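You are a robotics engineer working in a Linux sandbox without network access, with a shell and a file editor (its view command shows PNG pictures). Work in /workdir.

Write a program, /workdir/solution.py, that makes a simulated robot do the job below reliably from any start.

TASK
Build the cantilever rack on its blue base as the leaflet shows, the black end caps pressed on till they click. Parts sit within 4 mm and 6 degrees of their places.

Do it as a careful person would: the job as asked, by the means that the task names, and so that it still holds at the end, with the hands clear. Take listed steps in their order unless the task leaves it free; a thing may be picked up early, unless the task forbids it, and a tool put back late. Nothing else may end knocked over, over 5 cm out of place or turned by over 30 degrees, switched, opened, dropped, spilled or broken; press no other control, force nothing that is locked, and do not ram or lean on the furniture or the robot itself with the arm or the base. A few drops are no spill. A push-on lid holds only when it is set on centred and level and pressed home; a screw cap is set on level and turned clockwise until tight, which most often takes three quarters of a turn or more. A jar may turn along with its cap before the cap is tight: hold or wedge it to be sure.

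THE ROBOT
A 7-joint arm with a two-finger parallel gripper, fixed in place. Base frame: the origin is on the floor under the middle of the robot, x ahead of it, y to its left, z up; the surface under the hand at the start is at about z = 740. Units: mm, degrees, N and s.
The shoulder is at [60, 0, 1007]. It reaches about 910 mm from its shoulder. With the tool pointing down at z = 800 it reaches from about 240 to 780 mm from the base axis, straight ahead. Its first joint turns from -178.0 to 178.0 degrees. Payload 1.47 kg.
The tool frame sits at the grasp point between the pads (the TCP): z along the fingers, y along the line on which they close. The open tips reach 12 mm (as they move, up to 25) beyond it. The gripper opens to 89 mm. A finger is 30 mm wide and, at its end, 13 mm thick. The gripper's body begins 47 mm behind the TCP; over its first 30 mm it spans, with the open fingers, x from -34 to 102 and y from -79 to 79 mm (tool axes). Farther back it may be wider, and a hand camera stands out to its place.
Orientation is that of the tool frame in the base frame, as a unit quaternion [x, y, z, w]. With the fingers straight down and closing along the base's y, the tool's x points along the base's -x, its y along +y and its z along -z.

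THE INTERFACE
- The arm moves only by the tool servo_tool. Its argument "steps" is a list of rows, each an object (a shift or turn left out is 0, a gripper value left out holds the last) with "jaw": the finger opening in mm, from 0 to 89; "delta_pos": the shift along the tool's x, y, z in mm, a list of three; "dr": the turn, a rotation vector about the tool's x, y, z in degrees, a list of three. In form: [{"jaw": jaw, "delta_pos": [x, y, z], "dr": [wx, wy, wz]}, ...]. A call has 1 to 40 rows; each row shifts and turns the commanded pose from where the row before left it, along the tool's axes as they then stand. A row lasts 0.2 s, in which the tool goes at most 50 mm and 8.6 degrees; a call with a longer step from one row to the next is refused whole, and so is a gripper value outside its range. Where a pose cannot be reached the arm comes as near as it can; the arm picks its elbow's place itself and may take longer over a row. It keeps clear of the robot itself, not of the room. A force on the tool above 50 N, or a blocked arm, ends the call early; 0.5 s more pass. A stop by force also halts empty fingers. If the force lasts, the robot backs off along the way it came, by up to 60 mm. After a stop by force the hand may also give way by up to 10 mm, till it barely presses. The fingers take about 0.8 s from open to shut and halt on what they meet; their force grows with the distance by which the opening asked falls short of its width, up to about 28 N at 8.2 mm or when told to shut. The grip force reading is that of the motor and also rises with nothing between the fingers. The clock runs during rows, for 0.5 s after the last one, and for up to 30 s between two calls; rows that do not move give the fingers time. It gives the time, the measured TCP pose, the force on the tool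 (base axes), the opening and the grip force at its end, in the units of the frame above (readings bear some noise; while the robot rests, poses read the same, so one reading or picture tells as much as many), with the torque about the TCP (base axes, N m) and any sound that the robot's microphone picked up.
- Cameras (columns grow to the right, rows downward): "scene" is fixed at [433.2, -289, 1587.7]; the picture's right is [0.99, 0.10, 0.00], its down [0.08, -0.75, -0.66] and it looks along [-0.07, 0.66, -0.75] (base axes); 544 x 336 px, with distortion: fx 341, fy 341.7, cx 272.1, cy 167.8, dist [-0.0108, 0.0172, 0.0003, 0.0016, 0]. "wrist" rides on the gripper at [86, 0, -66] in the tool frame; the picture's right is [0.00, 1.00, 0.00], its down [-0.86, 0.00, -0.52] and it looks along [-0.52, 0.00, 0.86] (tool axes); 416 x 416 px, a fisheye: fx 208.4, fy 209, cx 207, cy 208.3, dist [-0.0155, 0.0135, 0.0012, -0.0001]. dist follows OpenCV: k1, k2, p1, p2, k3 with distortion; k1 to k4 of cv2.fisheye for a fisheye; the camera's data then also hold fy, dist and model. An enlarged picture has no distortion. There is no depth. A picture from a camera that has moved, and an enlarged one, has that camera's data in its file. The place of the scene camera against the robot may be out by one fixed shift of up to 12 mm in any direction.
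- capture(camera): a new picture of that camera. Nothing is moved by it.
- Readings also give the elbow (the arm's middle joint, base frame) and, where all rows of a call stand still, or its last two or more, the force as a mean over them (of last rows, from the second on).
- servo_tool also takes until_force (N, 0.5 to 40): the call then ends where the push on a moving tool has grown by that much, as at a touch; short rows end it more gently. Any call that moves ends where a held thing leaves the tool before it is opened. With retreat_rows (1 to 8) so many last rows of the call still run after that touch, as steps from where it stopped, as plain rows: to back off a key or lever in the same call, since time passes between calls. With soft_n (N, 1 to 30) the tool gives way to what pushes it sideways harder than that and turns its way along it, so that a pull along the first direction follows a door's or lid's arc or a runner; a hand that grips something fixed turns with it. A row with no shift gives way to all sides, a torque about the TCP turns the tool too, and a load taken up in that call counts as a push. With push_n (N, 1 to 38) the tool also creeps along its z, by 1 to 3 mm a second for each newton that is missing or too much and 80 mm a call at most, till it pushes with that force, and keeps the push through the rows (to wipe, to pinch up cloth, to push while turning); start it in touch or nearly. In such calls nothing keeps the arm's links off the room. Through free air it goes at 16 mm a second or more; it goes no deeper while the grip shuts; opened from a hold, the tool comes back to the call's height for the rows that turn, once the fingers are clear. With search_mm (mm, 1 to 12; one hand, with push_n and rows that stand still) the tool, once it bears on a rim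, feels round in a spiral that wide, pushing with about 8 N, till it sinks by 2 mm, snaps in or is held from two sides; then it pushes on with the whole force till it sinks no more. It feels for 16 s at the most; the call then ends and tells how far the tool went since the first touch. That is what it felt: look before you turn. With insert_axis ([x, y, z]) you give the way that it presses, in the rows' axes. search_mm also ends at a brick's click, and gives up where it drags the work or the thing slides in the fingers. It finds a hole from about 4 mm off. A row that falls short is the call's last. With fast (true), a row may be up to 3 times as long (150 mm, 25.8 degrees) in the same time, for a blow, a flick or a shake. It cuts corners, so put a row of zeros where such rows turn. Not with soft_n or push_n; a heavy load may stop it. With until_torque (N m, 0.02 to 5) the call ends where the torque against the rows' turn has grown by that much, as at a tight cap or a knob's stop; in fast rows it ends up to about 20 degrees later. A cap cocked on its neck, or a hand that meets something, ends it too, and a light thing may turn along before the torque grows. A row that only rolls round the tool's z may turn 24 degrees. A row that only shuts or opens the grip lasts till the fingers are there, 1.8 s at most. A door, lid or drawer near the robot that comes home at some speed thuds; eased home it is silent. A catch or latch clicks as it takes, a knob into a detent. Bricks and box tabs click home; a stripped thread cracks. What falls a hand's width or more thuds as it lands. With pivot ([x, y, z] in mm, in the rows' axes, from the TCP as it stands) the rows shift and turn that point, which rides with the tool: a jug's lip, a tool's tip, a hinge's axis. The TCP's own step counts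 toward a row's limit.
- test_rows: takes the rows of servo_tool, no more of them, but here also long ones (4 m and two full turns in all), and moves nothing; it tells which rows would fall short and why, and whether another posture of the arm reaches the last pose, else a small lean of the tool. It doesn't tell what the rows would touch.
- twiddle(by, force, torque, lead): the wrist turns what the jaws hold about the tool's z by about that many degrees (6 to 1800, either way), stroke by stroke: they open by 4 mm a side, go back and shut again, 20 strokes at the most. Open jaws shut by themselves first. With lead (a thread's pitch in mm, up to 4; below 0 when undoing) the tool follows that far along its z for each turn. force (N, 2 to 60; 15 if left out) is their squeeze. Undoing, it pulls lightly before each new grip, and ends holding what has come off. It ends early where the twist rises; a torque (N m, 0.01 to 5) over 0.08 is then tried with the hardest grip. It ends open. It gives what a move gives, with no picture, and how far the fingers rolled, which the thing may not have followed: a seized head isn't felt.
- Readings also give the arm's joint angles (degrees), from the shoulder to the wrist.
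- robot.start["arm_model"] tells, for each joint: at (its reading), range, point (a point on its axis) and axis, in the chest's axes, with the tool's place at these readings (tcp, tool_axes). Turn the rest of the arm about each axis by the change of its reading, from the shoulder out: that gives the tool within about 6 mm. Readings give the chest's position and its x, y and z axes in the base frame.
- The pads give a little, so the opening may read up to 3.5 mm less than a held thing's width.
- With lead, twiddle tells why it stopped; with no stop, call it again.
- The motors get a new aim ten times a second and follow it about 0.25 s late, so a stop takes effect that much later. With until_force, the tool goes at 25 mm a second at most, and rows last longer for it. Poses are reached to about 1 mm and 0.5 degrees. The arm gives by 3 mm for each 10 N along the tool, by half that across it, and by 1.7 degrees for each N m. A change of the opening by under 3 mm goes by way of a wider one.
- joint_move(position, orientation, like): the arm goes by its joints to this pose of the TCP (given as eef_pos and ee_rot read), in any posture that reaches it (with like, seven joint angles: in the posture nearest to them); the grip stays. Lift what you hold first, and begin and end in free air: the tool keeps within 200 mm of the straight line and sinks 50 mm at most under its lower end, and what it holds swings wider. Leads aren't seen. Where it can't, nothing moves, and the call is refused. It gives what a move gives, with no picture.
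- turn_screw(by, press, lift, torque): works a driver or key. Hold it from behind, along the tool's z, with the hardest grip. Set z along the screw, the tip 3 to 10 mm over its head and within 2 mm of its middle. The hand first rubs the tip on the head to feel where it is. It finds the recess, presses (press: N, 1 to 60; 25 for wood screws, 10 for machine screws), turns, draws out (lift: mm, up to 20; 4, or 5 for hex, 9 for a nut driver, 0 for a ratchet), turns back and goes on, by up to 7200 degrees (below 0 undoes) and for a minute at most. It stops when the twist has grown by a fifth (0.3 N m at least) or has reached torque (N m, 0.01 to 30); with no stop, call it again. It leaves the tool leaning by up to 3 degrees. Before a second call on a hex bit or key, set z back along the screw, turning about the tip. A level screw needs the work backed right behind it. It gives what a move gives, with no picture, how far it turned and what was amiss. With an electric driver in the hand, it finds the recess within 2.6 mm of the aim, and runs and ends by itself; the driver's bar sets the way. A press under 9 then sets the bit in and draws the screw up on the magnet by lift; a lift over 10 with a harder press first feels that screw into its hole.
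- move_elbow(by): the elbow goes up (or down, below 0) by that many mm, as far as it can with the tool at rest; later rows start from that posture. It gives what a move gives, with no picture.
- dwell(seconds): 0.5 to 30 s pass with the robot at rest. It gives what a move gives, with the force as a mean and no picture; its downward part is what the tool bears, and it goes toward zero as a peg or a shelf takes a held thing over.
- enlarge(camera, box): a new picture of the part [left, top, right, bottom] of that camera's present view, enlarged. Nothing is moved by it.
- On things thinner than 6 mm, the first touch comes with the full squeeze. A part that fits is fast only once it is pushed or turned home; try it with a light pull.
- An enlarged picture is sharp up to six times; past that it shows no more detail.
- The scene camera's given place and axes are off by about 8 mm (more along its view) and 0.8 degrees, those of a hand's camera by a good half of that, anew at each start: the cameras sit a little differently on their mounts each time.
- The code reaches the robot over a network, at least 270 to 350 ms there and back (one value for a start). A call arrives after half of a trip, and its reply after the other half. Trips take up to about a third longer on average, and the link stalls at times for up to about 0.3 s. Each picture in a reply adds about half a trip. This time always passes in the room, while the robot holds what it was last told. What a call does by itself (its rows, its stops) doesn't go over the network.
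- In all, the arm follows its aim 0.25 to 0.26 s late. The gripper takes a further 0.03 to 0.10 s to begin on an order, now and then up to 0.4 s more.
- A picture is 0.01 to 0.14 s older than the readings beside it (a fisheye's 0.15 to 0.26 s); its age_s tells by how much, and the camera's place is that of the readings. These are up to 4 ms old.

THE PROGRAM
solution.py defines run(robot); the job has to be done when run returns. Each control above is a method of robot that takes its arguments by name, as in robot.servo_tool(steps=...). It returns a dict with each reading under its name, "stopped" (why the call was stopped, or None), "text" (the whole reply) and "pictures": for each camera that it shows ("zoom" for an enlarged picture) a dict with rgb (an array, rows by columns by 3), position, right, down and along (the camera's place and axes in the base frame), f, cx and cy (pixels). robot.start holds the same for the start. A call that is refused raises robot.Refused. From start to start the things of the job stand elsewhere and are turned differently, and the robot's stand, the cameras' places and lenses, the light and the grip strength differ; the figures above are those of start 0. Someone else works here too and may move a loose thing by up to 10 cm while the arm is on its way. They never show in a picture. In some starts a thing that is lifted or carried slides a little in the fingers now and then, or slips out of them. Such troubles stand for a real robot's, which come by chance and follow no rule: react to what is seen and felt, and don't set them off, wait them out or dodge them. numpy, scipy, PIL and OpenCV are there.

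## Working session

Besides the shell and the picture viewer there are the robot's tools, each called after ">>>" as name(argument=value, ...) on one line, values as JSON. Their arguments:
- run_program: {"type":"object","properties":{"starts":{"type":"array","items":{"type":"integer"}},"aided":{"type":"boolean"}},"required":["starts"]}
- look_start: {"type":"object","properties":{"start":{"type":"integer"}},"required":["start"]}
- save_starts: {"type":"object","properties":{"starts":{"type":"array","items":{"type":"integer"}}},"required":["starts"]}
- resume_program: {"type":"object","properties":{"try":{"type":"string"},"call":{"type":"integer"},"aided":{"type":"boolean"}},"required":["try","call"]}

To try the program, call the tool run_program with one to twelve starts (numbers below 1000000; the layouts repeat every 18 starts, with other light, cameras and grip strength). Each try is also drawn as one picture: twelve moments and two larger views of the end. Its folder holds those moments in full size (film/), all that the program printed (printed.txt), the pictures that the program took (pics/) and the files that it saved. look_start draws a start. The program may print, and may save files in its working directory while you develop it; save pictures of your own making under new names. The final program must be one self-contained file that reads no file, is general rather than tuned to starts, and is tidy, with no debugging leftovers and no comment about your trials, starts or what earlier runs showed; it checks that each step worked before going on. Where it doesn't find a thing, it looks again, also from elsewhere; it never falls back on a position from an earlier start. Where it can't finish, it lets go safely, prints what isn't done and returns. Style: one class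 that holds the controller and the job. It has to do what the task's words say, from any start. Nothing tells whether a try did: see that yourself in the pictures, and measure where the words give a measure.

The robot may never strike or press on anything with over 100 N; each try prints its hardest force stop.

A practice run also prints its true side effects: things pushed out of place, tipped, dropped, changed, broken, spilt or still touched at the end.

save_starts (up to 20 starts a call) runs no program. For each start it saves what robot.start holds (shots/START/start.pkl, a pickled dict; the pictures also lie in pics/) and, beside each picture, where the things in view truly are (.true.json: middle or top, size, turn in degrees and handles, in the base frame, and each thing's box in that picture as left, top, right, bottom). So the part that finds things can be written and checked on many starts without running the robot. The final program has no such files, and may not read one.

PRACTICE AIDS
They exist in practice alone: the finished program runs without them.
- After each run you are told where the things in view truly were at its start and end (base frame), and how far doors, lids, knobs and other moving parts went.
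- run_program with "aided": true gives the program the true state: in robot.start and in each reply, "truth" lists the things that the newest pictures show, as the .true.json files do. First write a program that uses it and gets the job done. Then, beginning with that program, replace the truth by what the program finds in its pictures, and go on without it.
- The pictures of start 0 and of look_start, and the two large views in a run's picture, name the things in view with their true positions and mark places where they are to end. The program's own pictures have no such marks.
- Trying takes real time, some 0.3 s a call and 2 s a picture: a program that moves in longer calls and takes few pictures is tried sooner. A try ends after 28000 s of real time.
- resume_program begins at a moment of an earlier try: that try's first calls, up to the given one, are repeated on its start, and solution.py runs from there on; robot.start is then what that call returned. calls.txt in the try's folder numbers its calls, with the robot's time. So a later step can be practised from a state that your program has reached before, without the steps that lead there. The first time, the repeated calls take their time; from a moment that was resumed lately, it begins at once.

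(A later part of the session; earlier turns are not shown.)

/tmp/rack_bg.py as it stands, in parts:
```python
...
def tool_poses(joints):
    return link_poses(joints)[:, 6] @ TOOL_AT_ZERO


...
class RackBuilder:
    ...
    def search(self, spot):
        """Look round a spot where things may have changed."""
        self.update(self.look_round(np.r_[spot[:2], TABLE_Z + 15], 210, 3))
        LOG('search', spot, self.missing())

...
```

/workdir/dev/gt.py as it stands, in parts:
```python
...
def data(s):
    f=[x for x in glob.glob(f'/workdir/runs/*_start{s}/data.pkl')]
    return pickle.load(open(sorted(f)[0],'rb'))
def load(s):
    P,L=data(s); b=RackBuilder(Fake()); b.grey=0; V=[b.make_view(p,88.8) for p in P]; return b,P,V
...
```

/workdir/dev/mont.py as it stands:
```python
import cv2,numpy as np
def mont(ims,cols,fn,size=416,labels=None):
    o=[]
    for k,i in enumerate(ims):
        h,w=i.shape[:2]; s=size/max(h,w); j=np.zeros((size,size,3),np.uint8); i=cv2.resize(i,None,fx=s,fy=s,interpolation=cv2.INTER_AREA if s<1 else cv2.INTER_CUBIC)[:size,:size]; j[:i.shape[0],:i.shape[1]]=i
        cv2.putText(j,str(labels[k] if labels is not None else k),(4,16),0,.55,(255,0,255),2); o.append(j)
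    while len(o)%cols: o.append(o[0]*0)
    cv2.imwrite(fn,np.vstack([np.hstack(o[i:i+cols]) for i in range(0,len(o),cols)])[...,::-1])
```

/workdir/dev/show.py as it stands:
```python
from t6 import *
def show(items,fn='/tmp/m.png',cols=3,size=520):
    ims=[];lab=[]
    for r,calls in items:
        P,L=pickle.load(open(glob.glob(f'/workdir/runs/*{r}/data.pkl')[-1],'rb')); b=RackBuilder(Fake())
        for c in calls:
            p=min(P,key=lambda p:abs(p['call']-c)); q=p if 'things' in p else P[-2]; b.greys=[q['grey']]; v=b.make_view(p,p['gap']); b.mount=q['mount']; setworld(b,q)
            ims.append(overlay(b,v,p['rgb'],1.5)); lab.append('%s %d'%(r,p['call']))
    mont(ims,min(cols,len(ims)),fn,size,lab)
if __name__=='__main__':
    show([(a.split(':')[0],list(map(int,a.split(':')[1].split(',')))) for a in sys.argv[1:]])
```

```bash
cd /workdir/runs; cat /tmp/plan1.txt; grep -v -e trim 017_start108/log.txt | cut -c1-150 | tail -42; python3 - <<'E'
import pickle
P,L=pickle.load(open('/workdir/runs/017_start108/data.pkl','rb'))
print(L[-1]['text'][-500:])
E
```

```text
L5 156s regrasps 4  *arm ASKEW[12] 31° 14° |; *upr[4] 44° 45° |; *pin[3] 30° 29° | FAIL pin [[336, 372, 759]]
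L7 63s regrasps 5  *arm[5] 30° 30° | 
L8 88s regrasps 6  *arm ASKEW[12] 16° 14° |; *arm ASKEW[15] 45° 45° |; *upr[10] 6° 0° | FAIL pin [[537, 343, 746]]
130 371s down [ 0.3 -0.2 -1.   0.2 -0.4 -0.1] [ 1.3  0.3 -1. ]
132 374s plan tie 7.9 [655.  77. 748.] [12. 22. 13.] [-0.9 -0.5 -0. ] [ -10.   40.    0.  109.   83.   58. -143.] 
139 384s confirm tie [ 0.6  0.2 -0.   2.  -0.4 -0.1] 0.79 [1. 1.] T?
142 389s took [-0.4 -0.1 -0.5  0.3  0.1  0.1] 14.9 27.3
146 395s grip tie [ 0.1 -0.1  0.1  0.2  0.1 -0.1] 0.65 T?
146 396s plan tie 2.4 [316. 422. 917.] [11. 22. 13.] [-0.9 -0.5 -0. ] [ 31.  53.   0.  76.  62. 120. -47.] 
149 405s grip tie [ 0.1  0.2 -0.   0.6  0.3 -0.4] 0.38 T?
149 405s regrip tie False [-5.6  0.1  2.3  0.4  4.  -0.3] 0.43 T?
149 405s bearer upright [ 0.3  0.2 -0.1 -0.1  0.1 -0.1] 0.79 T[0.5 1.6 0.1] tilt 0/0
149 405s bearer upright [-0.6  0.2 -0.1 -0.1 -0.1  0.3] 0.48 T[ 0.1  0.7 -0.1] tilt 0/0
152 414s in [-0.3  0.  -0.1 -0.   0.3 -0.1] [0.7 0.  0. ] stopped in row 10:
156 420s seated tie [-0.4 -0.1  0.6 -0.   0.2 -0. ] 0.61 [1.] T?
156 420s plan arm 2.0 [137. 704. 773.] [  0. -10.  35.] [-0.   0.3 -1. ] [  83.   55.    0.   62.    2.   59. -151.] 
164 433s confirm arm [-1.   1.6 -0.4  0.5  1.7 -0.1] 0.9 [1. 1.] T[-0.2  1.4 -0.6] tilt 13/13
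167 440s took [-0.6  0.4  0.1 -0.2  0.1  0.4] 19.6 27.8
171 448s grip arm [-0.1  0.  -0.3 -0.2 -0.1 -0.2] 0.69 T[-0.9  0.8  0.7] tilt 13/13 G[-0. -1. 35.]
171 449s plan arm 0.2 [194. 436. 799.] [  0. -11.  34.] [ 0.   0.3 -1. ] [  75.    2.    0.  143.  -21.   24. -128.] 
176 460s grip arm [-0.2  0.1 -0.3 -0.1 -0.1 -0.1] 0.76 T[-0.5  0.8  0.8] tilt 0/1 G[-1. -1. 35.]
176 460s bearer upright [ 0.4  0.2  0.1 -0.1  0.1  0. ] 0.6 T[0.8 1.4 0.2] tilt 0/0
178 468s in [-0.1  0.3 -0.3 -0.  -0.1 -0.2] [ 0.8 -1.4  0.7] stopped in row 10:
182 473s seated arm [-0.3 -0.8 -0.8  0.7 -0.2 -0.2] 0.9 [1.] T[-0.8  1.3  0.5] tilt 1/1
182 474s plan arm 6.1 [-12. 469. 746.] [ 0.  2. 35.] [-0.   0.3 -1. ] [ 68.  29.  30. 115.  -8.  52.  38.] 
190 487s confirm arm [ -13.3   -2.    12.9 -128.     0.1 -126. ] 0.77 [1.  0.9] T[12.5 -4.5 12.9] tilt 91/0
190 487s plan arm 6.2 [ 22. 568. 774.] [ 0.  2. 35.] [-0.   0.3 -1. ] [ 71.  31.  30. 108. -42.  46. -82.] 
197 498s confirm arm [-0.5  0.8 -0.3  0.1 -1.5 -0. ] 0.84 [1. 1.] T[ 0.3  0.2 -0.3] tilt 1/0
200 504s took [ 0.5 -0.1  0.4  0.1 -0.3  0.1] 20.0 27.8
204 512s grip arm [ 0.1  0.  -0.  -0.1 -0.1  0. ] 0.8 T[-0.1  0.8 -0.2] tilt 1/0 G[11. -1. 33.]
204 513s plan arm 4.6 [313. 300. 799.] [ 0.  3. 35.] [ 0.   0.3 -1. ] [  78.   -8.  -30.  155.  -17.   18. -158.] 
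209 525s grip arm [ 0.1  0.  -0.1 -0.2 -0.1  0. ] 0.74 T[-0.5  0.2 -0.3] tilt 1/1 G[12. -0. 34.]
209 525s bearer upright [-0.5  0.7  0.4 -0.3 -0.2 -0. ] 0.66 T[1.2 1.5 0.3] tilt 0/0
212 536s in [-0.6 -0.3 -0.1 -0.2 -0.1 -0.5] [-0.9 -1.9 -0.5] stopped in row 10:
216 544s seated arm [-0.7 -0.7 -0.7  0.6 -0.2 -0.4] 0.92 [0.9] T[-0.6  0.4  0.9] tilt 0/1
216 544s plan pin 1.8 [528. 181. 759.] [ 0.  0. 23.] [ 0.  0. -1.] [ 21.  22.  -0. 121.   0.  36. 132.] 
224 560s confirm pin [-0.8 -0.8  0.3  0.1 -0.1 -0. ] 0.79 [0.9 0.9] T[0.2 0.9 0.3] tilt 0/0
227 566s took [-0.6  0.  -0.1  0.1  0.1  0.1] 14.0 27.9
231 574s grip pin [ 0.1  0.1  0.1 -0.1  0.1 -0. ] -0.13 T[-0.6  0.8 -0.4] tilt 0/0 G[ 0. -1. 23.]
231 574s regrip pin False [ -4.5   0.3  16.1  -0.1 -15.1  -0. ] -0.01 T[-8.   1.  15.1] tilt 15/0 G[ 0. -1. 23.]
231 575s plan pin 0.2 [165. 410. 827.] [ 1.  0. 23.] [-0. -0. -1.] [ 76.   2.  -0. 136.   0.  42.   4.] 
236 593s grip pin [-0. -0. -0.  0. -0.  0.] -0.01 T[0.7 0.2 0.4] tilt 0/0 G[-1. -0. 22.]
236 593s regrip pin False [ 0. -0.  0.  0.  0.  0.] -0.01 T[0.8 0.2 0.5] tilt 0/0 G[-1. -0. 22.]
236 593s bearer arm [-0.3  0.3 -0.4  0.2 -0.1 -0.2] 0.83 T[-0.1  1.9  0.9] tilt 0/1
239 600s in [-0.4  0.3  6.1 -0.3  0.2  0.1] [ 0.  -0.8 -0.8] stopped in row 5: 
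e: 463.2
eef_pos: [162.0, 408.7, 844.3]
ee_rot: [0.821, 0.571, 0.01, -0.002]
force: [2.5, 0.6, 6.5]
mean force: [-1.6, -2.48, 7.79]
moment: [0.1, -0.15, 0.01]
finger_gap: 14.0
gripper_force: 28.2
joint angles: [68.9, 1.2, 7.4, 138.1, -1.2, 39.6, 7.5]
elbow: [74.7, 58.8, 1298.6]
joints allow a turn about the tool's z of: [160.0, -180.0]
the tool went since the first touch: [-1.7, -0.8, -0.9]
chest position: [0.2, -0.1, 1006.8]
chest axes: [[1.0, 0.0, 0.0], [0.0, 1.0, 0.0001], [0.0, -0.0001, 1.0]]
```

```bash
cd /workdir/runs; grep -c . 017_start105/log.txt; grep -e STUCK -e ODD -e REFUSED -e errands -e ' search' -e press -e 'regrip.*True' 017_start105/log.txt | cut -c1-140 | head -70
```

```text
823
14 90s errands [('pin', array([ 582., -499.,  759.])), ('tie', array([ 618., -318.,  747.]))]
78 237s regrip upright True [-1.6 -0.2  0.7  0.  -0.1 -0.1] 0.61 T[-1.8 -0.9 -1.4] tilt 0/0 G[-8.  1. 50.]
82 252s regrip upright True [-0.4 -0.   1.  -0.   0.5 -0. ] 0.7 T[-0.9  0.3  0.6] tilt 1/0 G[-9. -0. 49.]
91 283s search [-0.3  0.8 -1.  -1.7  0.3 -0.3] [ 0.7 -1.  -2.3] stopped in row 3: it sank and bears again, or is held from two sides; 
124 341s REFUSED 124 joint_move it found no way there; nothing moved [-55.  46.  15.  56.  18.  94.  48.]
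125 343s REFUSED 125 joint_move it found no way there; nothing moved [-40.  40.  10.  62.   7. 108.  27.]
156 417s regrip tie True [ 8.6 -0.3 12.   0.  -3.1 -0.1] 0.55 T[ 8.1 -0.2 12.8] tilt 93/91 G[72. -0. 69.]
159 430s regrip tie True [-6.1 -0.2 10.9  0.   3.3  0. ] 0.56 T[ 5.  -0.3 18.6] tilt 87/89 G[73. -0. 69.]
162 440s regrip tie True [ 6.  -0.1  2.7  0.  -1.4  0. ] 0.67 T[ 9.4 -1.2 23.1] tilt 91/92 G[73.  1. 70.]
227 571s REFUSED 227 joint_move it found no way there; nothing moved [-12.  16.   0.  81.  -5.  96. -78.]
228 576s REFUSED 228 joint_move it found no way there; nothing moved [ -25.   25.    0.   72.    0.   82. -115.]
233 592s regrip tie True [-7.  -0.2  2.8 -0.   0.2 -0. ] 0.69 T[-6.3 -0.3  2.9] tilt 0/0 G[-37.   0.  20.]
239 611s regrip tie True [ 3.4 -0.1  3.8  0.2  3.7 -0.1] 0.73 T[-2.   0.   2.2] tilt 94/94 G[-37.  -0.  28.]
263 664s REFUSED 263 joint_move it found no way there; nothing moved [  6.  33.   0.  75. -19. 105. -16.]
268 681s regrip tie True [-7.3 -0.2  2.6 -0.  -0.3 -0. ] 0.68 T[-5.6 -0.3  2.4] tilt 0/0 G[-37.   0.  21.]
297 761s regrip tie True [-3.  -0.2  3.6  0.   4.5 -0. ] 0.67 T[-2.1  0.   1.3] tilt 4/4 G[-36.  -0.  25.]
325 821s REFUSED 325 joint_move it found no way there; nothing moved [-14.  27.   0.  72.  -7.  94. -76.]
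326 824s REFUSED 326 joint_move it found no way there; nothing moved [  13.   12.   -0.   91.  -22.   89. -120.]
331 841s regrip tie True [-7.2 -0.2  2.9 -0.1  0.5  0. ] 0.71 T[-6.  -0.5  2.6] tilt 0/0 G[-37.   0.  21.]
385 966s regrip tie True [-3.7 -0.1 -0.2 -0.   0.1 -0. ] 0.7 T[-2.7  0.1 -0. ] tilt 0/0 G[-36.  -0.  21.]
411 1032s REFUSED 411 joint_move it found no way there; nothing moved [ -27.   18.    0.   73.   -0.   89. -117.]
416 1048s regrip tie True [-7.3 -0.2  2.6 -0.   0.2 -0. ] 0.68 T[-6.1  0.5  2.1] tilt 0/0 G[-37.  -1.  21.]
418 1055s REFUSED 418 joint_move it found no way there; nothing moved [ 56.  46.  -0.  84. -45. 129. 148.]
423 1071s regrip tie True [ 4.9 -0.1 -0.   0.1  0.5 -0.1] 0.75 T[-1.3  0.3  1.9] tilt 90/90 G[-37.  -0.  22.]
452 1137s regrip tie True [-5.  -0.1 -0.3 -0.1 -0.3 -0. ] 0.69 T[-4.5 -0.3 -0.5] tilt 0/1 G[-36.   0.  21.]
454 1146s REFUSED 454 joint_move it found no way there; nothing moved [ 56.  46.  -0.  85. -45. 129. 148.]
458 1158s regrip tie True [ 3.7 -0.3  8.1  0.2  7.5 -0.1] 0.79 T[-2.2 -0.3  4.1] tilt 98/97 G[-33.  -0.  29.]
491 1230s REFUSED 491 joint_move it found no way there; nothing moved [ -29.   23.    0.   77.   -0.   80. -119.]
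492 1234s REFUSED 492 joint_move it found no way there; nothing moved [ -22.   11.    0.   83.   -0.   85. -111.]
493 1238s REFUSED 493 joint_move it found no way there; nothing moved [-15.  20.   0.  72.  -4.  98. -86.]
494 1243s REFUSED 494 joint_move it found no way there; nothing moved [ -18.    7.    0.   86.   -0.   86. -108.]
494 1243s STUCK there is no free way
495 1248s REFUSED 495 joint_move it found no way there; nothing moved [ -25.   24.    0.   76.   -0.   80. -115.]
500 1268s regrip tie True [-7.5 -0.2  2.5 -0.   0.1  0. ] 0.69 T[-6.  -0.1  2.5] tilt 0/0 G[-38.  -0.  21.]
505 1292s regrip tie True [ 4.4 -0.1  1.5  0.2  1.8 -0.1] 0.76 T[-2.1 -0.1  2.8] tilt 92/93 G[-37.  -0.  24.]
551 1391s regrip tie True [-14.8  -0.3   5.8   0.1   0.4  -0.1] 0.7 T[-2.7 -0.1  4. ] tilt 90/90 G[-47.  -0.  23.]
588 1481s regrip tie True [-8.  -0.2  4.5 -0.  -0.  -0. ] 0.67 T[-7.6 -0.1  4.7] tilt 0/0 G[-37.  -0.  21.]
590 1491s REFUSED 590 joint_move it found no way there; nothing moved [ 56.  47.  -0.  84. -45. 130. 147.]
594 1504s regrip tie True [ 4.3 -0.2  4.9  0.1  6.  -0.1] 0.75 T[-3.1 -0.6  7.3] tilt 96/96 G[-35.   0.  28.]
632 1591s regrip tie True [-2.2 -0.2  0.4 -0.  -0.  -0. ] 0.63 T[-0.4  0.   0.3] tilt 0/0 G[-37.  -0.  21.]
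635 1598s regrip tie True [-3.4  0.  -0.5 -0.   0.1 -0. ] 0.72 T[-3.9 -0.4  0.1] tilt 0/0 G[-37.   0.  21.]
637 1606s REFUSED 637 joint_move it found no way there; nothing moved [ 56.  46.  -0.  85. -45. 129. 148.]
641 1619s regrip tie True [ 3.1 -0.1  3.7  0.2  2.4 -0.1] 0.73 T[-1.2 -0.7  1.4] tilt 92/93 G[-36.   0.  25.]
669 1688s regrip tie True [-4.4 -0.1 -0.5 -0.   0.2 -0. ] 0.67 T[-3.3  0.5 -0.9] tilt 0/0 G[-36.  -1.  21.]
675 1711s regrip tie True [-1.6 -0.1  2.4  0.2  2.6 -0.1] 0.73 T[-0.6 -0.3  0.4] tilt 93/93 G[-40.   0.  24.]
700 1763s REFUSED 700 joint_move it found no way there; nothing moved [ -22.   18.    0.   84.   -0.   78. -112.]
701 1767s REFUSED 701 joint_move it found no way there; nothing moved [ -2.  27.  -0.  66. -16. 113. -42.]
706 1785s regrip tie True [-4.8 -0.1 -0.4 -0.   0.2  0. ] 0.67 T[-3.8 -0.3 -0.7] tilt 0/0 G[-37.   0.  21.]
708 1794s REFUSED 708 joint_move it found no way there; nothing moved [ 56.  46.  -0.  85. -45. 129. 148.]
712 1808s regrip tie True [ 1.8 -0.2  6.   0.1  0.3 -0.1] 0.71 T[-1.8  0.   5.3] tilt 90/90 G[-37.  -0.  22.]
745 1872s REFUSED 745 joint_move it found no way there; nothing moved [  4.  34.  -0.  69. -12. 103. -32.]
750 1885s regrip tie True [-7.1 -0.2  2.3 -0.  -0.2 -0. ] 0.67 T[-5.7 -0.   3.3] tilt 0/0 G[-37.  -0.  20.]
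752 1894s REFUSED 752 joint_move it found no way there; nothing moved [ 56.  46.  -0.  84. -45. 130. 148.]
781 1960s regrip tie True [-4.4 -0.1 -0.5 -0.  -0.3  0. ] 0.71 T[-2.9  0.2 -1.1] tilt 0/0 G[-37.  -0.  22.]
786 1977s regrip tie True [ 1.2 -0.3  8.1  0.1  4.1 -0.1] 0.74 T[-3.2 -0.2  5.3] tilt 94/93 G[-35.  -0.  26.]
881 2172s REFUSED 881 joint_move it found no way there; nothing moved [ -24.   -6.    0.   98.   -0.   87. -114.]
886 2187s regrip tie True [-8.1 -0.2  4.8 -0.   2.1  0. ] 0.65 T[-7.   0.5  3.6] tilt 2/2 G[-37.  -1.  24.]
891 2206s regrip tie True [ 5.1 -0.1  0.9  0.2 -0.8 -0.2] 0.69 T[-2.9 -0.   3.2] tilt 89/90 G[-36.  -0.  24.]
940 2296s REFUSED 940 joint_move it found no way there; nothing moved [-18.  18.   0.  78.  -4.  93. -91.]
945 2314s regrip tie True [-4.9 -0.1 -0.6 -0.   0.1 -0. ] 0.66 T[-4.3  0.4 -1. ] tilt 0/0 G[-37.  -1.  21.]
947 2321s REFUSED 947 joint_move it found no way there; nothing moved [ 56.  46.  -0.  85. -45. 129. 148.]
972 2376s REFUSED 972 joint_move it found no way there; nothing moved [-14.  30.  -0.  75.  -7.  90. -73.]
978 2401s regrip tie True [-8.5 -0.2  5.1 -0.   4.   0. ] 0.59 T[-7.1 -0.3  2.3] tilt 4/4 G[-36.   0.  26.]
980 2413s REFUSED 980 joint_move it found no way there; nothing moved [ 56.  44.  -0.  85. -43. 127. 148.]
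984 2428s regrip tie True [ 5.7 -0.1  2.3  0.2  3.7 -0.2] 0.78 T[-2.2  0.   2.2] tilt 94/95 G[-34.  -0.  31.]
1037 2603s regrip tie True [-4.7 -0.1 -0.6 -0.   0.2 -0. ] 0.67 T[-4.3 -0.1 -0.2] tilt 0/0 G[-37.  -0.  20.]
1039 2619s REFUSED 1039 joint_move it found no way there; nothing moved [ 56.  46.  -0.  85. -45. 129. 148.]
1041 2628s REFUSED 1041 joint_move it found no way there; nothing moved [ 56.  46.  -0.  85. -45. 129. 148.]
1095 2820s regrip tie True [-4.1 -0.1 -0.4 -0.   0.1 -0. ] 0.68 T[-3.6 -0.4 -0.8] tilt 0/0 G[-36.   0.  21.]
1097 2830s REFUSED 1097 joint_move it found no way there; nothing moved [ 56.  46.  -0.  85. -45. 129. 148.]
```

```bash
cd /workdir/runs; grep -n -e ' in \[' -e ' search' -e press -e 'seated' -e 'STUCK' 017_start105/log.txt | tail -42 | cut -d: -f2- | cut -c1-130; tail -8 017_start105/log.txt | cut -c1-150; python3 - <<'E'
import pickle
P,L=pickle.load(open('/workdir/runs/017_start105/data.pkl','rb'))
print(L[-1]['text'][-420:]); print([p['call'] for p in P[-12:]])
E
```

```text
1657 4678s search [507.6 -80.1 965.5] []
1705 4801s in [-0.5 -0.3 -0.5  0.8 -0.2 -0. ] [-0.1 -0.5  0.1] stopped in row 10:
1709 4809s seated arm [-0.4 -0.8 -0.6  0.5 -0.2 -0.1] 0.94 [1.] T[-0.3  1.2 -0.2] tilt 1/1
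1733 4856s in [ 0.7 -1.8  1.5 -0.1 -0.3  0.3] [-0.9  0.8  2.6] stopped in row 7: 
1737 4863s seated pin [-0.   0.8 -0.7 -0.4 -0.  -0. ] 0.63 [0.5] T[1.  1.2 2.3] tilt 0/1
1747 4879s seated upright [ 0.4 -1.2  0.9  0.5 -0.1 -0. ] 0.53 [0.6 0.8 0.5] T[0.2 0.8 0.8] tilt 1/1
1747 4879s seated upright [ 0.4 -1.4 -0.2  0.6 -0.   0.2] 0.55 [0.7 0.5 0.8] T[-0.5  0.7 -0.1] tilt 1/1
1747 4879s seated arm [ 0.3 -0.1 -0.3  0.4  0.2 -0.2] 0.82 [1. 1. 1.] T[0.1 0.7 0.1] tilt 1/1
1747 4879s seated pin [ 0.8  0.3 -0.3 -0.1  0.3  0. ] 0.47 [0.6 0.6 0. ] T[-0.4 -0.4  3.3] tilt 0/1
1747 4879s seated arm [ 0.4  0.2 -1.1  0.5  0.2 -0. ] 0.79 [1.  0.9 1. ] T[-0.2  0.8 -0.1] tilt 1/1
1747 4879s seated pin [ 0.1  0.1 -0.7  0.  -0.  -0. ] 0.57 [0.6 0.6 0.7] T[0.2 1.1 2.3] tilt 1/1
1747 4879s seated arm [ 0.4  0.2 -0.5  0.4  0.2 -0.1] 0.79 [0.9 0.9 0.9] T[ 0.1  0.6 -0.1] tilt 1/1
1747 4879s seated pin [-0.5  0.4 -0.7 -0.1 -0.2  0. ] 0.57 [0.6 0.7 0.5] T[-0.5  0.8  1.6] tilt 1/1
1747 4879s seated arm [ 0.4 -0.2 -0.7  0.6  0.   0.2] 0.8 [1.  1.  0.9] T[0.2 0.1 0.2] tilt 1/1
1747 4879s seated pin [ 0.9 -0.1 -0.4  0.1  0.3  0. ] 0.44 [0.7 0.  0.7] T[1.  1.2 3. ] tilt 0/1
1747 4879s seated arm [ 0.7 -0.6 -0.8  0.8  0.2  0.2] 0.82 [0.9 1.  1. ] T[-0.2  0.1  0.2] tilt 1/1
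1747 4879s seated pin [ 0.2  1.5 -0.9 -0.6  0.1  0. ] 0.72 [0.7 0.7 0.6] T[-0.1  0.2  0.6] tilt 1/1
1747 4879s seated tie [ 0.1 -0.1  0.3  0.1  0.1  0.1] 0.95 [0.9 0.8 0.8] T?
1747 4879s seated tie [ 0.1 -0.5  0.4  0.3  0.1  0.4] 0.93 [0.9 0.9 0.9] T[ 0.1  1.2 -0. ] tilt 1/1
1747 4879s seated arm [-0.6  0.2 -0.1  0.4 -0.2 -0.4] 0.86 [1.  0.9 1. ] T[-0.3  0.5  0.3] tilt 1/1
1771 4924s in [ 0.5 -0.6  1.9 -0.2  0.  -0.2] [-0.7  0.1  3.1] stopped in row 7: 
1775 4931s seated pin [-0.1  0.4 -0.4 -0.2 -0.1  0. ] 0.55 [0.5] T[1.7 0.3 3.4] tilt 0/1
1786 4952s seated upright [ 0.3 -1.1  1.   0.5 -0.2  0. ] 0.46 [0.5 0.8 0.5] T[0.3 0.9 0.9] tilt 1/1
1786 4952s seated upright [ 0.5 -1.2 -0.1  0.6 -0.   0.2] 0.57 [0.7 0.5 0.8] T[-0.4  0.7  0. ] tilt 1/1
1786 4953s seated arm [ 0.3 -0.2 -0.1  0.3  0.2 -0.2] 0.82 [1.  0.9 0.9] T[0.  0.7 0.3] tilt 1/1
1786 4953s seated pin [ 0.8 -0.  -0.5  0.1  0.3 -0. ] 0.51 [0.7 0.6 0. ] T[-0.7 -0.5  3.1] tilt 0/1
1786 4953s seated arm [ 0.5  0.1 -0.8  0.5  0.2  0.1] 0.81 [0.9 0.9 1. ] T[-0.4  0.7  0.1] tilt 1/1
1786 4953s seated pin [ 0.1 -0.  -1.   0.   0.  -0. ] 0.55 [0.6 0.6 0.7] T[0.2 1.1 2. ] tilt 1/1
1786 4953s seated arm [ 0.4  0.  -0.2  0.4  0.2 -0.1] 0.78 [0.9 0.9 0.9] T[-0.1  0.6  0.1] tilt 1/1
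1786 4953s seated pin [-0.4  0.4 -0.6 -0.1 -0.1  0. ] 0.51 [0.7 0.7 0.6] T[-0.5  0.8  1.7] tilt 1/1
1786 4953s seated pin [-0.4 -1.2  0.1  0.5 -0.1  0. ] 0.49 [0.6 0.6 0.5] T[0.1 0.5 3.8] tilt 1/1
1786 4953s seated arm [ 0.5 -0.4 -0.5  0.6 -0.1  0.3] 0.84 [1.  1.  0.9] T[0.1 0.  0.4] tilt 1/1
1786 4953s seated pin [ 1.2 -0.9 -1.2  0.4  0.5  0. ] 0.49 [0.7 0.  0.8] T[0.3 0.9 2.2] tilt 1/1
1786 4953s seated arm [ 0.8 -0.9 -0.4  0.7  0.2  0.3] 0.78 [0.9 1.  1. ] T[-0.4 -0.   0.6] tilt 1/1
1786 4953s seated pin [ 0.2  1.4 -0.8 -0.6  0.1  0. ] 0.68 [0.7 0.7 0.7] T[-0.2  0.2  0.7] tilt 1/1
1786 4953s seated tie [0.2 0.  0.2 0.  0.1 0.1] 0.94 [0.9 0.8 0.8] T?
1786 4953s seated tie [ 0.3 -0.4  0.4  0.2  0.1  0.4] 0.94 [0.9 0.9 0.9] T[ 0.2  1.1 -0. ] tilt 1/1
1786 4953s seated arm [-0.6  0.1  0.   0.4 -0.2 -0.3] 0.84 [0.9 0.9 1. ] T[-0.4  0.4  0.4] tilt 1/1
1811 5011s STUCK the cap slipped out of the fingers
1821 5030s search [ 461.6 -150.8 1146.1] ['cap']
1831 5048s search [ 466.8 -143.1 1160.7] ['cap']
1854 5096s in [ 1.1 -0.3  2.5 -0.1 -0.  -0.2] [-1.  -1.5 -0.2] stopped in row 5: 
1842 5068s trim 2 [ 0.3  0.  -0.4] [0.  0.2 0.1]
1843 5070s took [0.1 0.1 0.4 0.  0.2 0.1] 25.1 22.6
1847 5077s grip cap [-0.5 -0.  -0.4  0.1 -0.  -0.1] 0.66 
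1847 5078s plan cap 0.5 [ 399. -178. 1005.] [-2.  0. 22.] [ 0.3 -0.  -1. ] [  4. -34. -30. 138. -13.  59. -18.] 
1851 5088s grip cap [-0.6  0.  -0.4  0.  -0.   0. ] 0.63 
1851 5088s bearer upright [ 0.7 -1.8  0.1  0.8  0.3 -0. ] 0.47 T[-1.3  0.8  0.1] tilt 1/1
1853 5092s trim 1 [ 0.1 -0.6 -0.3] [0.1 0.2 0.1]
1854 5096s in [ 1.1 -0.3  2.5 -0.1 -0.  -0.2] [-1.  -1.5 -0.2] stopped in row 5: 
 8.8]
mean force: [0.11, 0.52, 7.85]
moment: [0.03, 0.07, -0.08]
finger_gap: 24.9
gripper_force: 22.9
joint angles: [4.1, -35.1, -30.4, 138.6, -12.6, 58.0, -18.2]
elbow: [-68.0, -36.6, 1272.8]
joints allow a turn about the tool's z of: [250.0, -200.0]
the tool went since the first touch: [1.0, -0.9, -0.7]
chest position: [-0.1, 0.0, 1007.0]
chest axes: [[1.0, 0.0, 0.0001], [0.0, 1.0, -0.0001], [-0.0001, 0.0001, 1.0]]
[1806, 1809, 1815, 1818, 1821, 1824, 1827, 1831, 1836, 1839, 1847, 1851]
```

```bash
cd /workdir/dev; export OMP_NUM_THREADS=1; python3 show.py 017_start108:231,236 017_start105:233,1851,1775,1786
```

```text
(no output)
```

View /tmp/m.png

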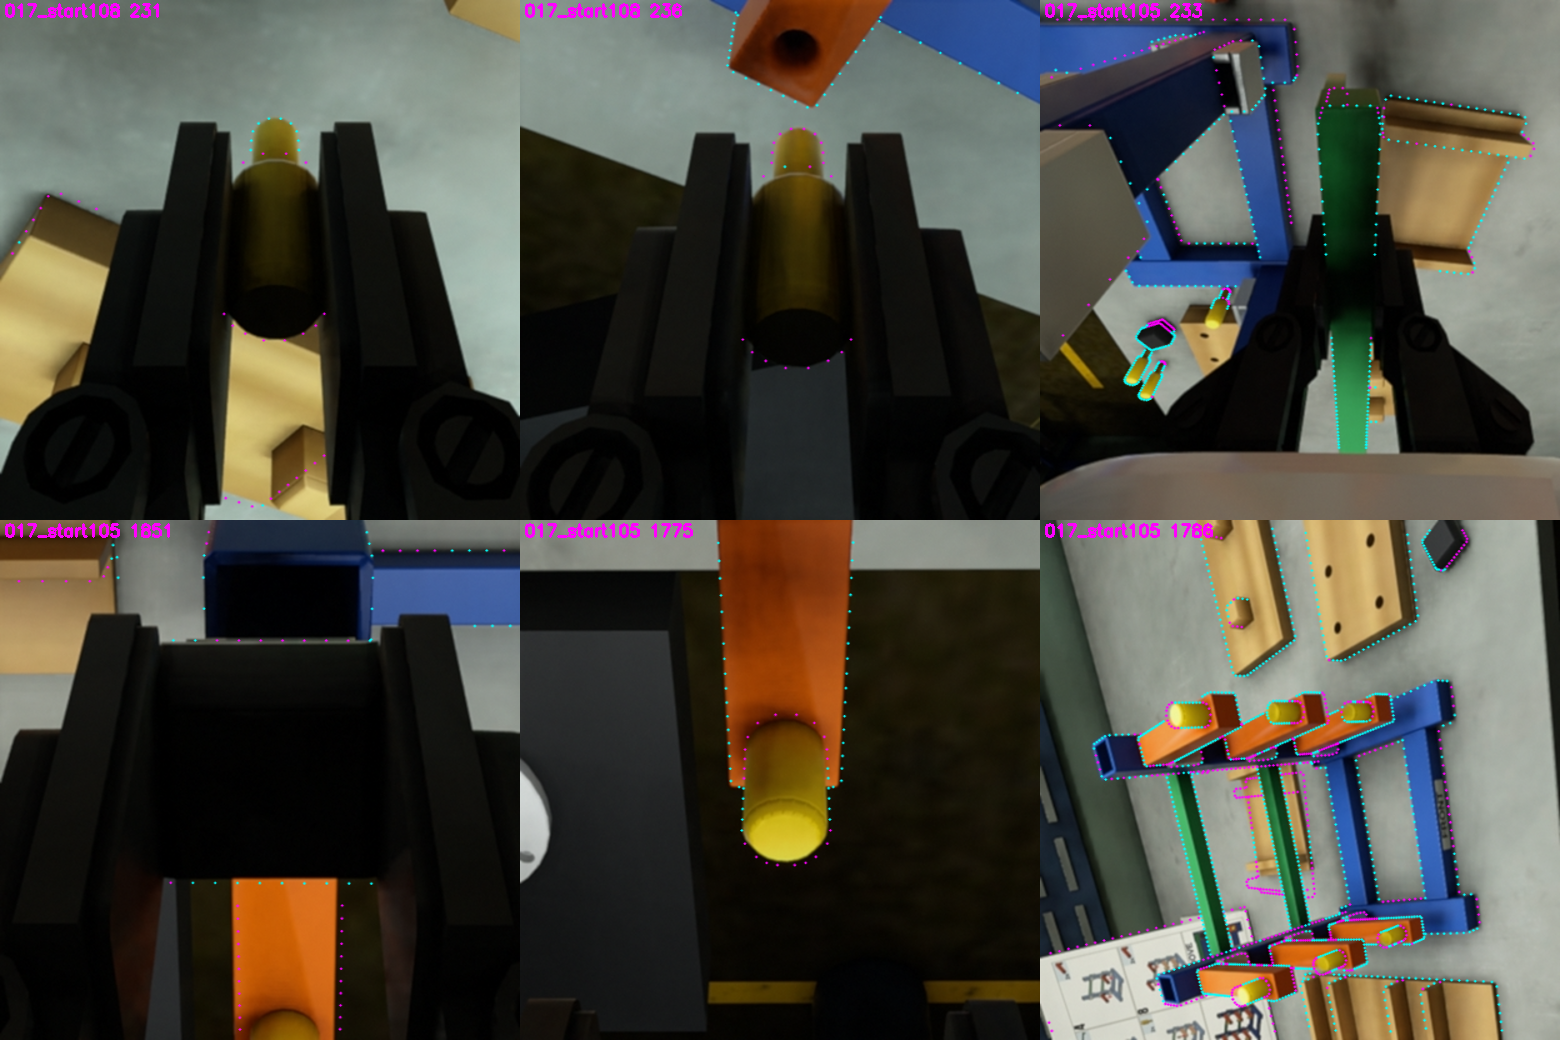

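```bash
cd /workdir/dev; export OMP_NUM_THREADS=1; cat > slips.py <<'E'
import re,sys,glob,numpy as np
for f in sys.argv[1:]:
    prev=None;out=[];n=0
    for l in open(f+'/log.txt'):
        if ' took ' in l: prev=None; n+=1
        m=re.search(r'^(\d+) \S+ grip (\w+) .* tilt (\d+)/(\d+) G\[(.*)\]',l)
        if m:
            g=np.array(m[5].split(),float)
            if prev is not None and abs(g-prev).max()>2: out.append('%s %s %s t%d'%(m[1],m[2],(g-prev).astype(int),int(m[4])-int(m[3])))
            prev=g
    print(f[-14:],n,'; '.join(out))
E
python3 slips.py ../runs/017*; python3 - <<'E'
from dv import *
rows=[]
for s in (105,103,107,108):
    P,L=pickle.load(open(f'/workdir/runs/017_start{s}/data.pkl','rb')); q=None
    for i,l in enumerate(L):
        if l['call']=='joint_move' and q is not None:
            a,b=np.array(q),np.array(l['args']['like']); pl=tool_poses(a+np.linspace(0,1,21)[:,None]*(b-a))[:,:3,3]
            bulge=np.linalg.norm(pl-np.linspace(pl[0],pl[-1],21),axis=1).max(); sag=pl[[0,-1],2].min()-pl[:,2].min()
            rows.append((s,i+1,'refused' in l,bulge,sag,a,b,np.array(l.get('joint angles',b))))
        q=l.get('joint angles',q)
R=[r for r in rows if r[2]]; print(len(rows),len(R))
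seen=[]
for r in R:
    if any(abs(r[6]-x).max()<12 for x in seen): continue
    seen.append(r[6]); print(r[0],r[1],int(r[3]),int(r[4]),r[5].astype(int),r[6].astype(int))
ok=[r for r in rows if not r[2]]
print('ok max d',np.max([abs(r[6]-r[5]) for r in ok],0),max(r[3] for r in ok),max(r[4] for r in ok))
for r in ok:
    if abs(r[7]-r[6]).max()>25: print('other',r[0],r[1],r[5].astype(int),r[6].astype(int),r[7].astype(int))
E
```

```text
s/017_start103 10 166 tie [5 1 6] t0
s/017_start105 57 239 tie [0 0 8] t3; 297 tie [0 0 4] t3; 458 tie [3 0 8] t7; 505 tie [1 0 3] t2; 594 tie [2 0 7] t6; 641 tie [1 0 4] t2; 675 tie [-4  1  3] t2; 756 tie [-2  0  3] t1; 786 tie [2 0 4] t3; 978 tie [0 0 5] t3; 984 tie [2 0 5] t4; 1264 arm [ 0 -1  3] t0; 1573 arm [4 0 4] t0; 1624 arm [-4  0  3] t0
s/017_start107 9 
s/017_start108 8 
791 61
105 124 42 0 [-73  72  25  35  38  61  89] [-55  46  15  56  17  94  47]
105 125 84 0 [-73  72  25  35  38  61  89] [-40  40  10  61   6 108  27]
105 227 44 0 [ 54  47   1  84 -44 129 148] [-12  15   0  80  -5  96 -77]
105 228 88 20 [ 54  47   1  84 -44 129 148] [ -25   25    0   72    0   82 -115]
105 263 20 6 [ 55  47   0  83 -44 129 148] [  5  32   0  74 -18 104 -15]
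105 326 29 0 [ 55  46   0  84 -43 129 148] [  13   11    0   90  -21   89 -119]
105 418 47 8 [  10   14    3   87    0   89 -119] [ 55  46   0  84 -44 129 147]
105 492 69 1 [ 55  48   0  81 -43 130 148] [ -21   11    0   83    0   85 -111]
105 701 35 0 [ 55  46   0  84 -44 129 148] [ -2  26   0  65 -15 112 -41]
105 881 55 0 [ 55  46   0  84 -44 129 148] [ -24   -5    0   98    0   87 -113]
105 940 56 1 [ 54  46   1  84 -44 129 148] [-17  17   0  78  -3  92 -90]
105 972 50 23 [ 55  47   0  83 -44 129 147] [-13  29   0  75  -7  90 -73]
105 1291 116 0 [-63   0  -3 123 -68  10 -30] [ -64  -15    0  122 -150  -62  -75]
105 1292 35 0 [-63   0  -3 123 -68  10 -30] [ -80  -12   -1  155 -119  -31 -103]
105 1295 14 0 [-63   1  -5 116 -95  10 -31] [ -79   -6   -2  134 -119  -22  -71]
105 1296 38 0 [-63   1  -5 116 -95  10 -31] [ -75    0   -1  118 -142  -36  -62]
105 1297 29 0 [-63   1  -5 116 -95  10 -31] [ -73   -4   -1  131 -135  -30  -72]
105 1298 12 0 [-63   1  -5 116 -95  10 -31] [ -65    0   -2  113 -123  -11  -74]
105 1299 16 0 [-63   1  -5 116 -95  10 -31] [ -78   -8   -2  142 -110  -21  -86]
105 1300 49 0 [-63   1  -5 116 -95  10 -31] [ -82  -16    0  163 -131  -40 -122]
105 1301 41 0 [-63   1  -5 116 -95  10 -31] [ -66  -15   -1  133 -149  -27  -41]
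105 1506 108 0 [-76   8   8 107 -62   8 -37] [-104  -18   30  127 -137  -66  -91]
105 1507 27 0 [-76   8   8 107 -62   8 -37] [-102   -6   18  126  -93  -34  -76]
105 1508 56 0 [-76   8   8 107 -62   8 -37] [-107  -21   24  143 -109  -50  -97]
105 1509 22 0 [-76   8   8 107 -62   8 -37] [-105   -3   19  134  -86  -38  -97]
105 1511 51 0 [-76   8   8 107 -62   8 -37] [-110  -23   24  153 -107  -51 -110]
105 1514 30 0 [-76   8   8 107 -62   8 -37] [-96 -21  17 140 -86 -31 -72]
105 1517 32 0 [ -81    9    9  110 -123    3   16] [-104  -25   29  144 -130  -60 -102]
103 153 87 0 [ 86  22  15  88 -93  13   0] [  78   25   29   94 -143  -61  -99]
103 154 24 0 [ 86  22  15  88 -93  13   0] [  72   19   24  103 -110  -33  -73]
103 155 16 0 [ 86  22  15  88 -93  13   0] [  81   25   19   85 -120  -17  -27]
103 156 34 0 [ 86  22  15  88 -93  13   0] [  73   30   23   82 -127  -38  -56]
103 159 84 0 [ 86  22  15  88 -93  13   0] [  64   20   29   95 -144  -74 -106]
103 160 51 0 [ 86  22  15  88 -93  13   0] [  65   11   26  102 -128  -58  -84]
ok max d [141.14  79.96  64.31  88.17 103.13  92.01 224.18] 167.0255021704505 42.8627603372222
other 105 1147 [ 10  35   0  81 -22 103  12] [ -33   24    0   77    0   78 -123] [-11  11  -4 107 -17  56 -62]
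other 105 1648 [-21   9  -5 105  31  83 -37] [-77  -9   0 112  46  72 -90] [-21  10  -5 105  31  83 -37]
```

```bash
cd /workdir; ls; ls dev; wc -l dev/src/*.py; cat solution.py
```

```text
dev
pics
runs
shots
solution.py
start0
__pycache__
base.py
build.py
dbg.py
devrun.py
dv.py
gt
gt.py
lay.py
meas.py
mont.py
plot.py
rack.py
samp.py
show.py
slips.py
sol_build.py
spy.py
src
src_ctx4
t1.py
t2.py
t3.py
t4.py
t5.py
t6.py
t7.py
t_cap.py
t_flat.py
t_ik.py
t_plan.py
t_see.py
t_view.py
  141 dev/src/a_geometry.py
   81 dev/src/b_shapes.py
  124 dev/src/c_robot.py
  212 dev/src/d_vision.py
  123 dev/src/e_grasps.py
   29 dev/src/f_class.py
  327 dev/src/g_see.py
  227 dev/src/h_move.py
  180 dev/src/i_plan.py
  237 dev/src/j_act.py
  130 dev/src/k_job.py
 1811 total
import sys; sys.path.insert(0,'/workdir/dev')
from devrun import *
def run(robot):
    s,b=setup(robot)
    try: quick(b); b.build()
    except Exception: traceback.print_exc(file=sys.stdout)
    s.save(); print(len(s.pics),'real %d cpu %d'%(time.time()-s.t0,time.process_time()-s.c0))
```

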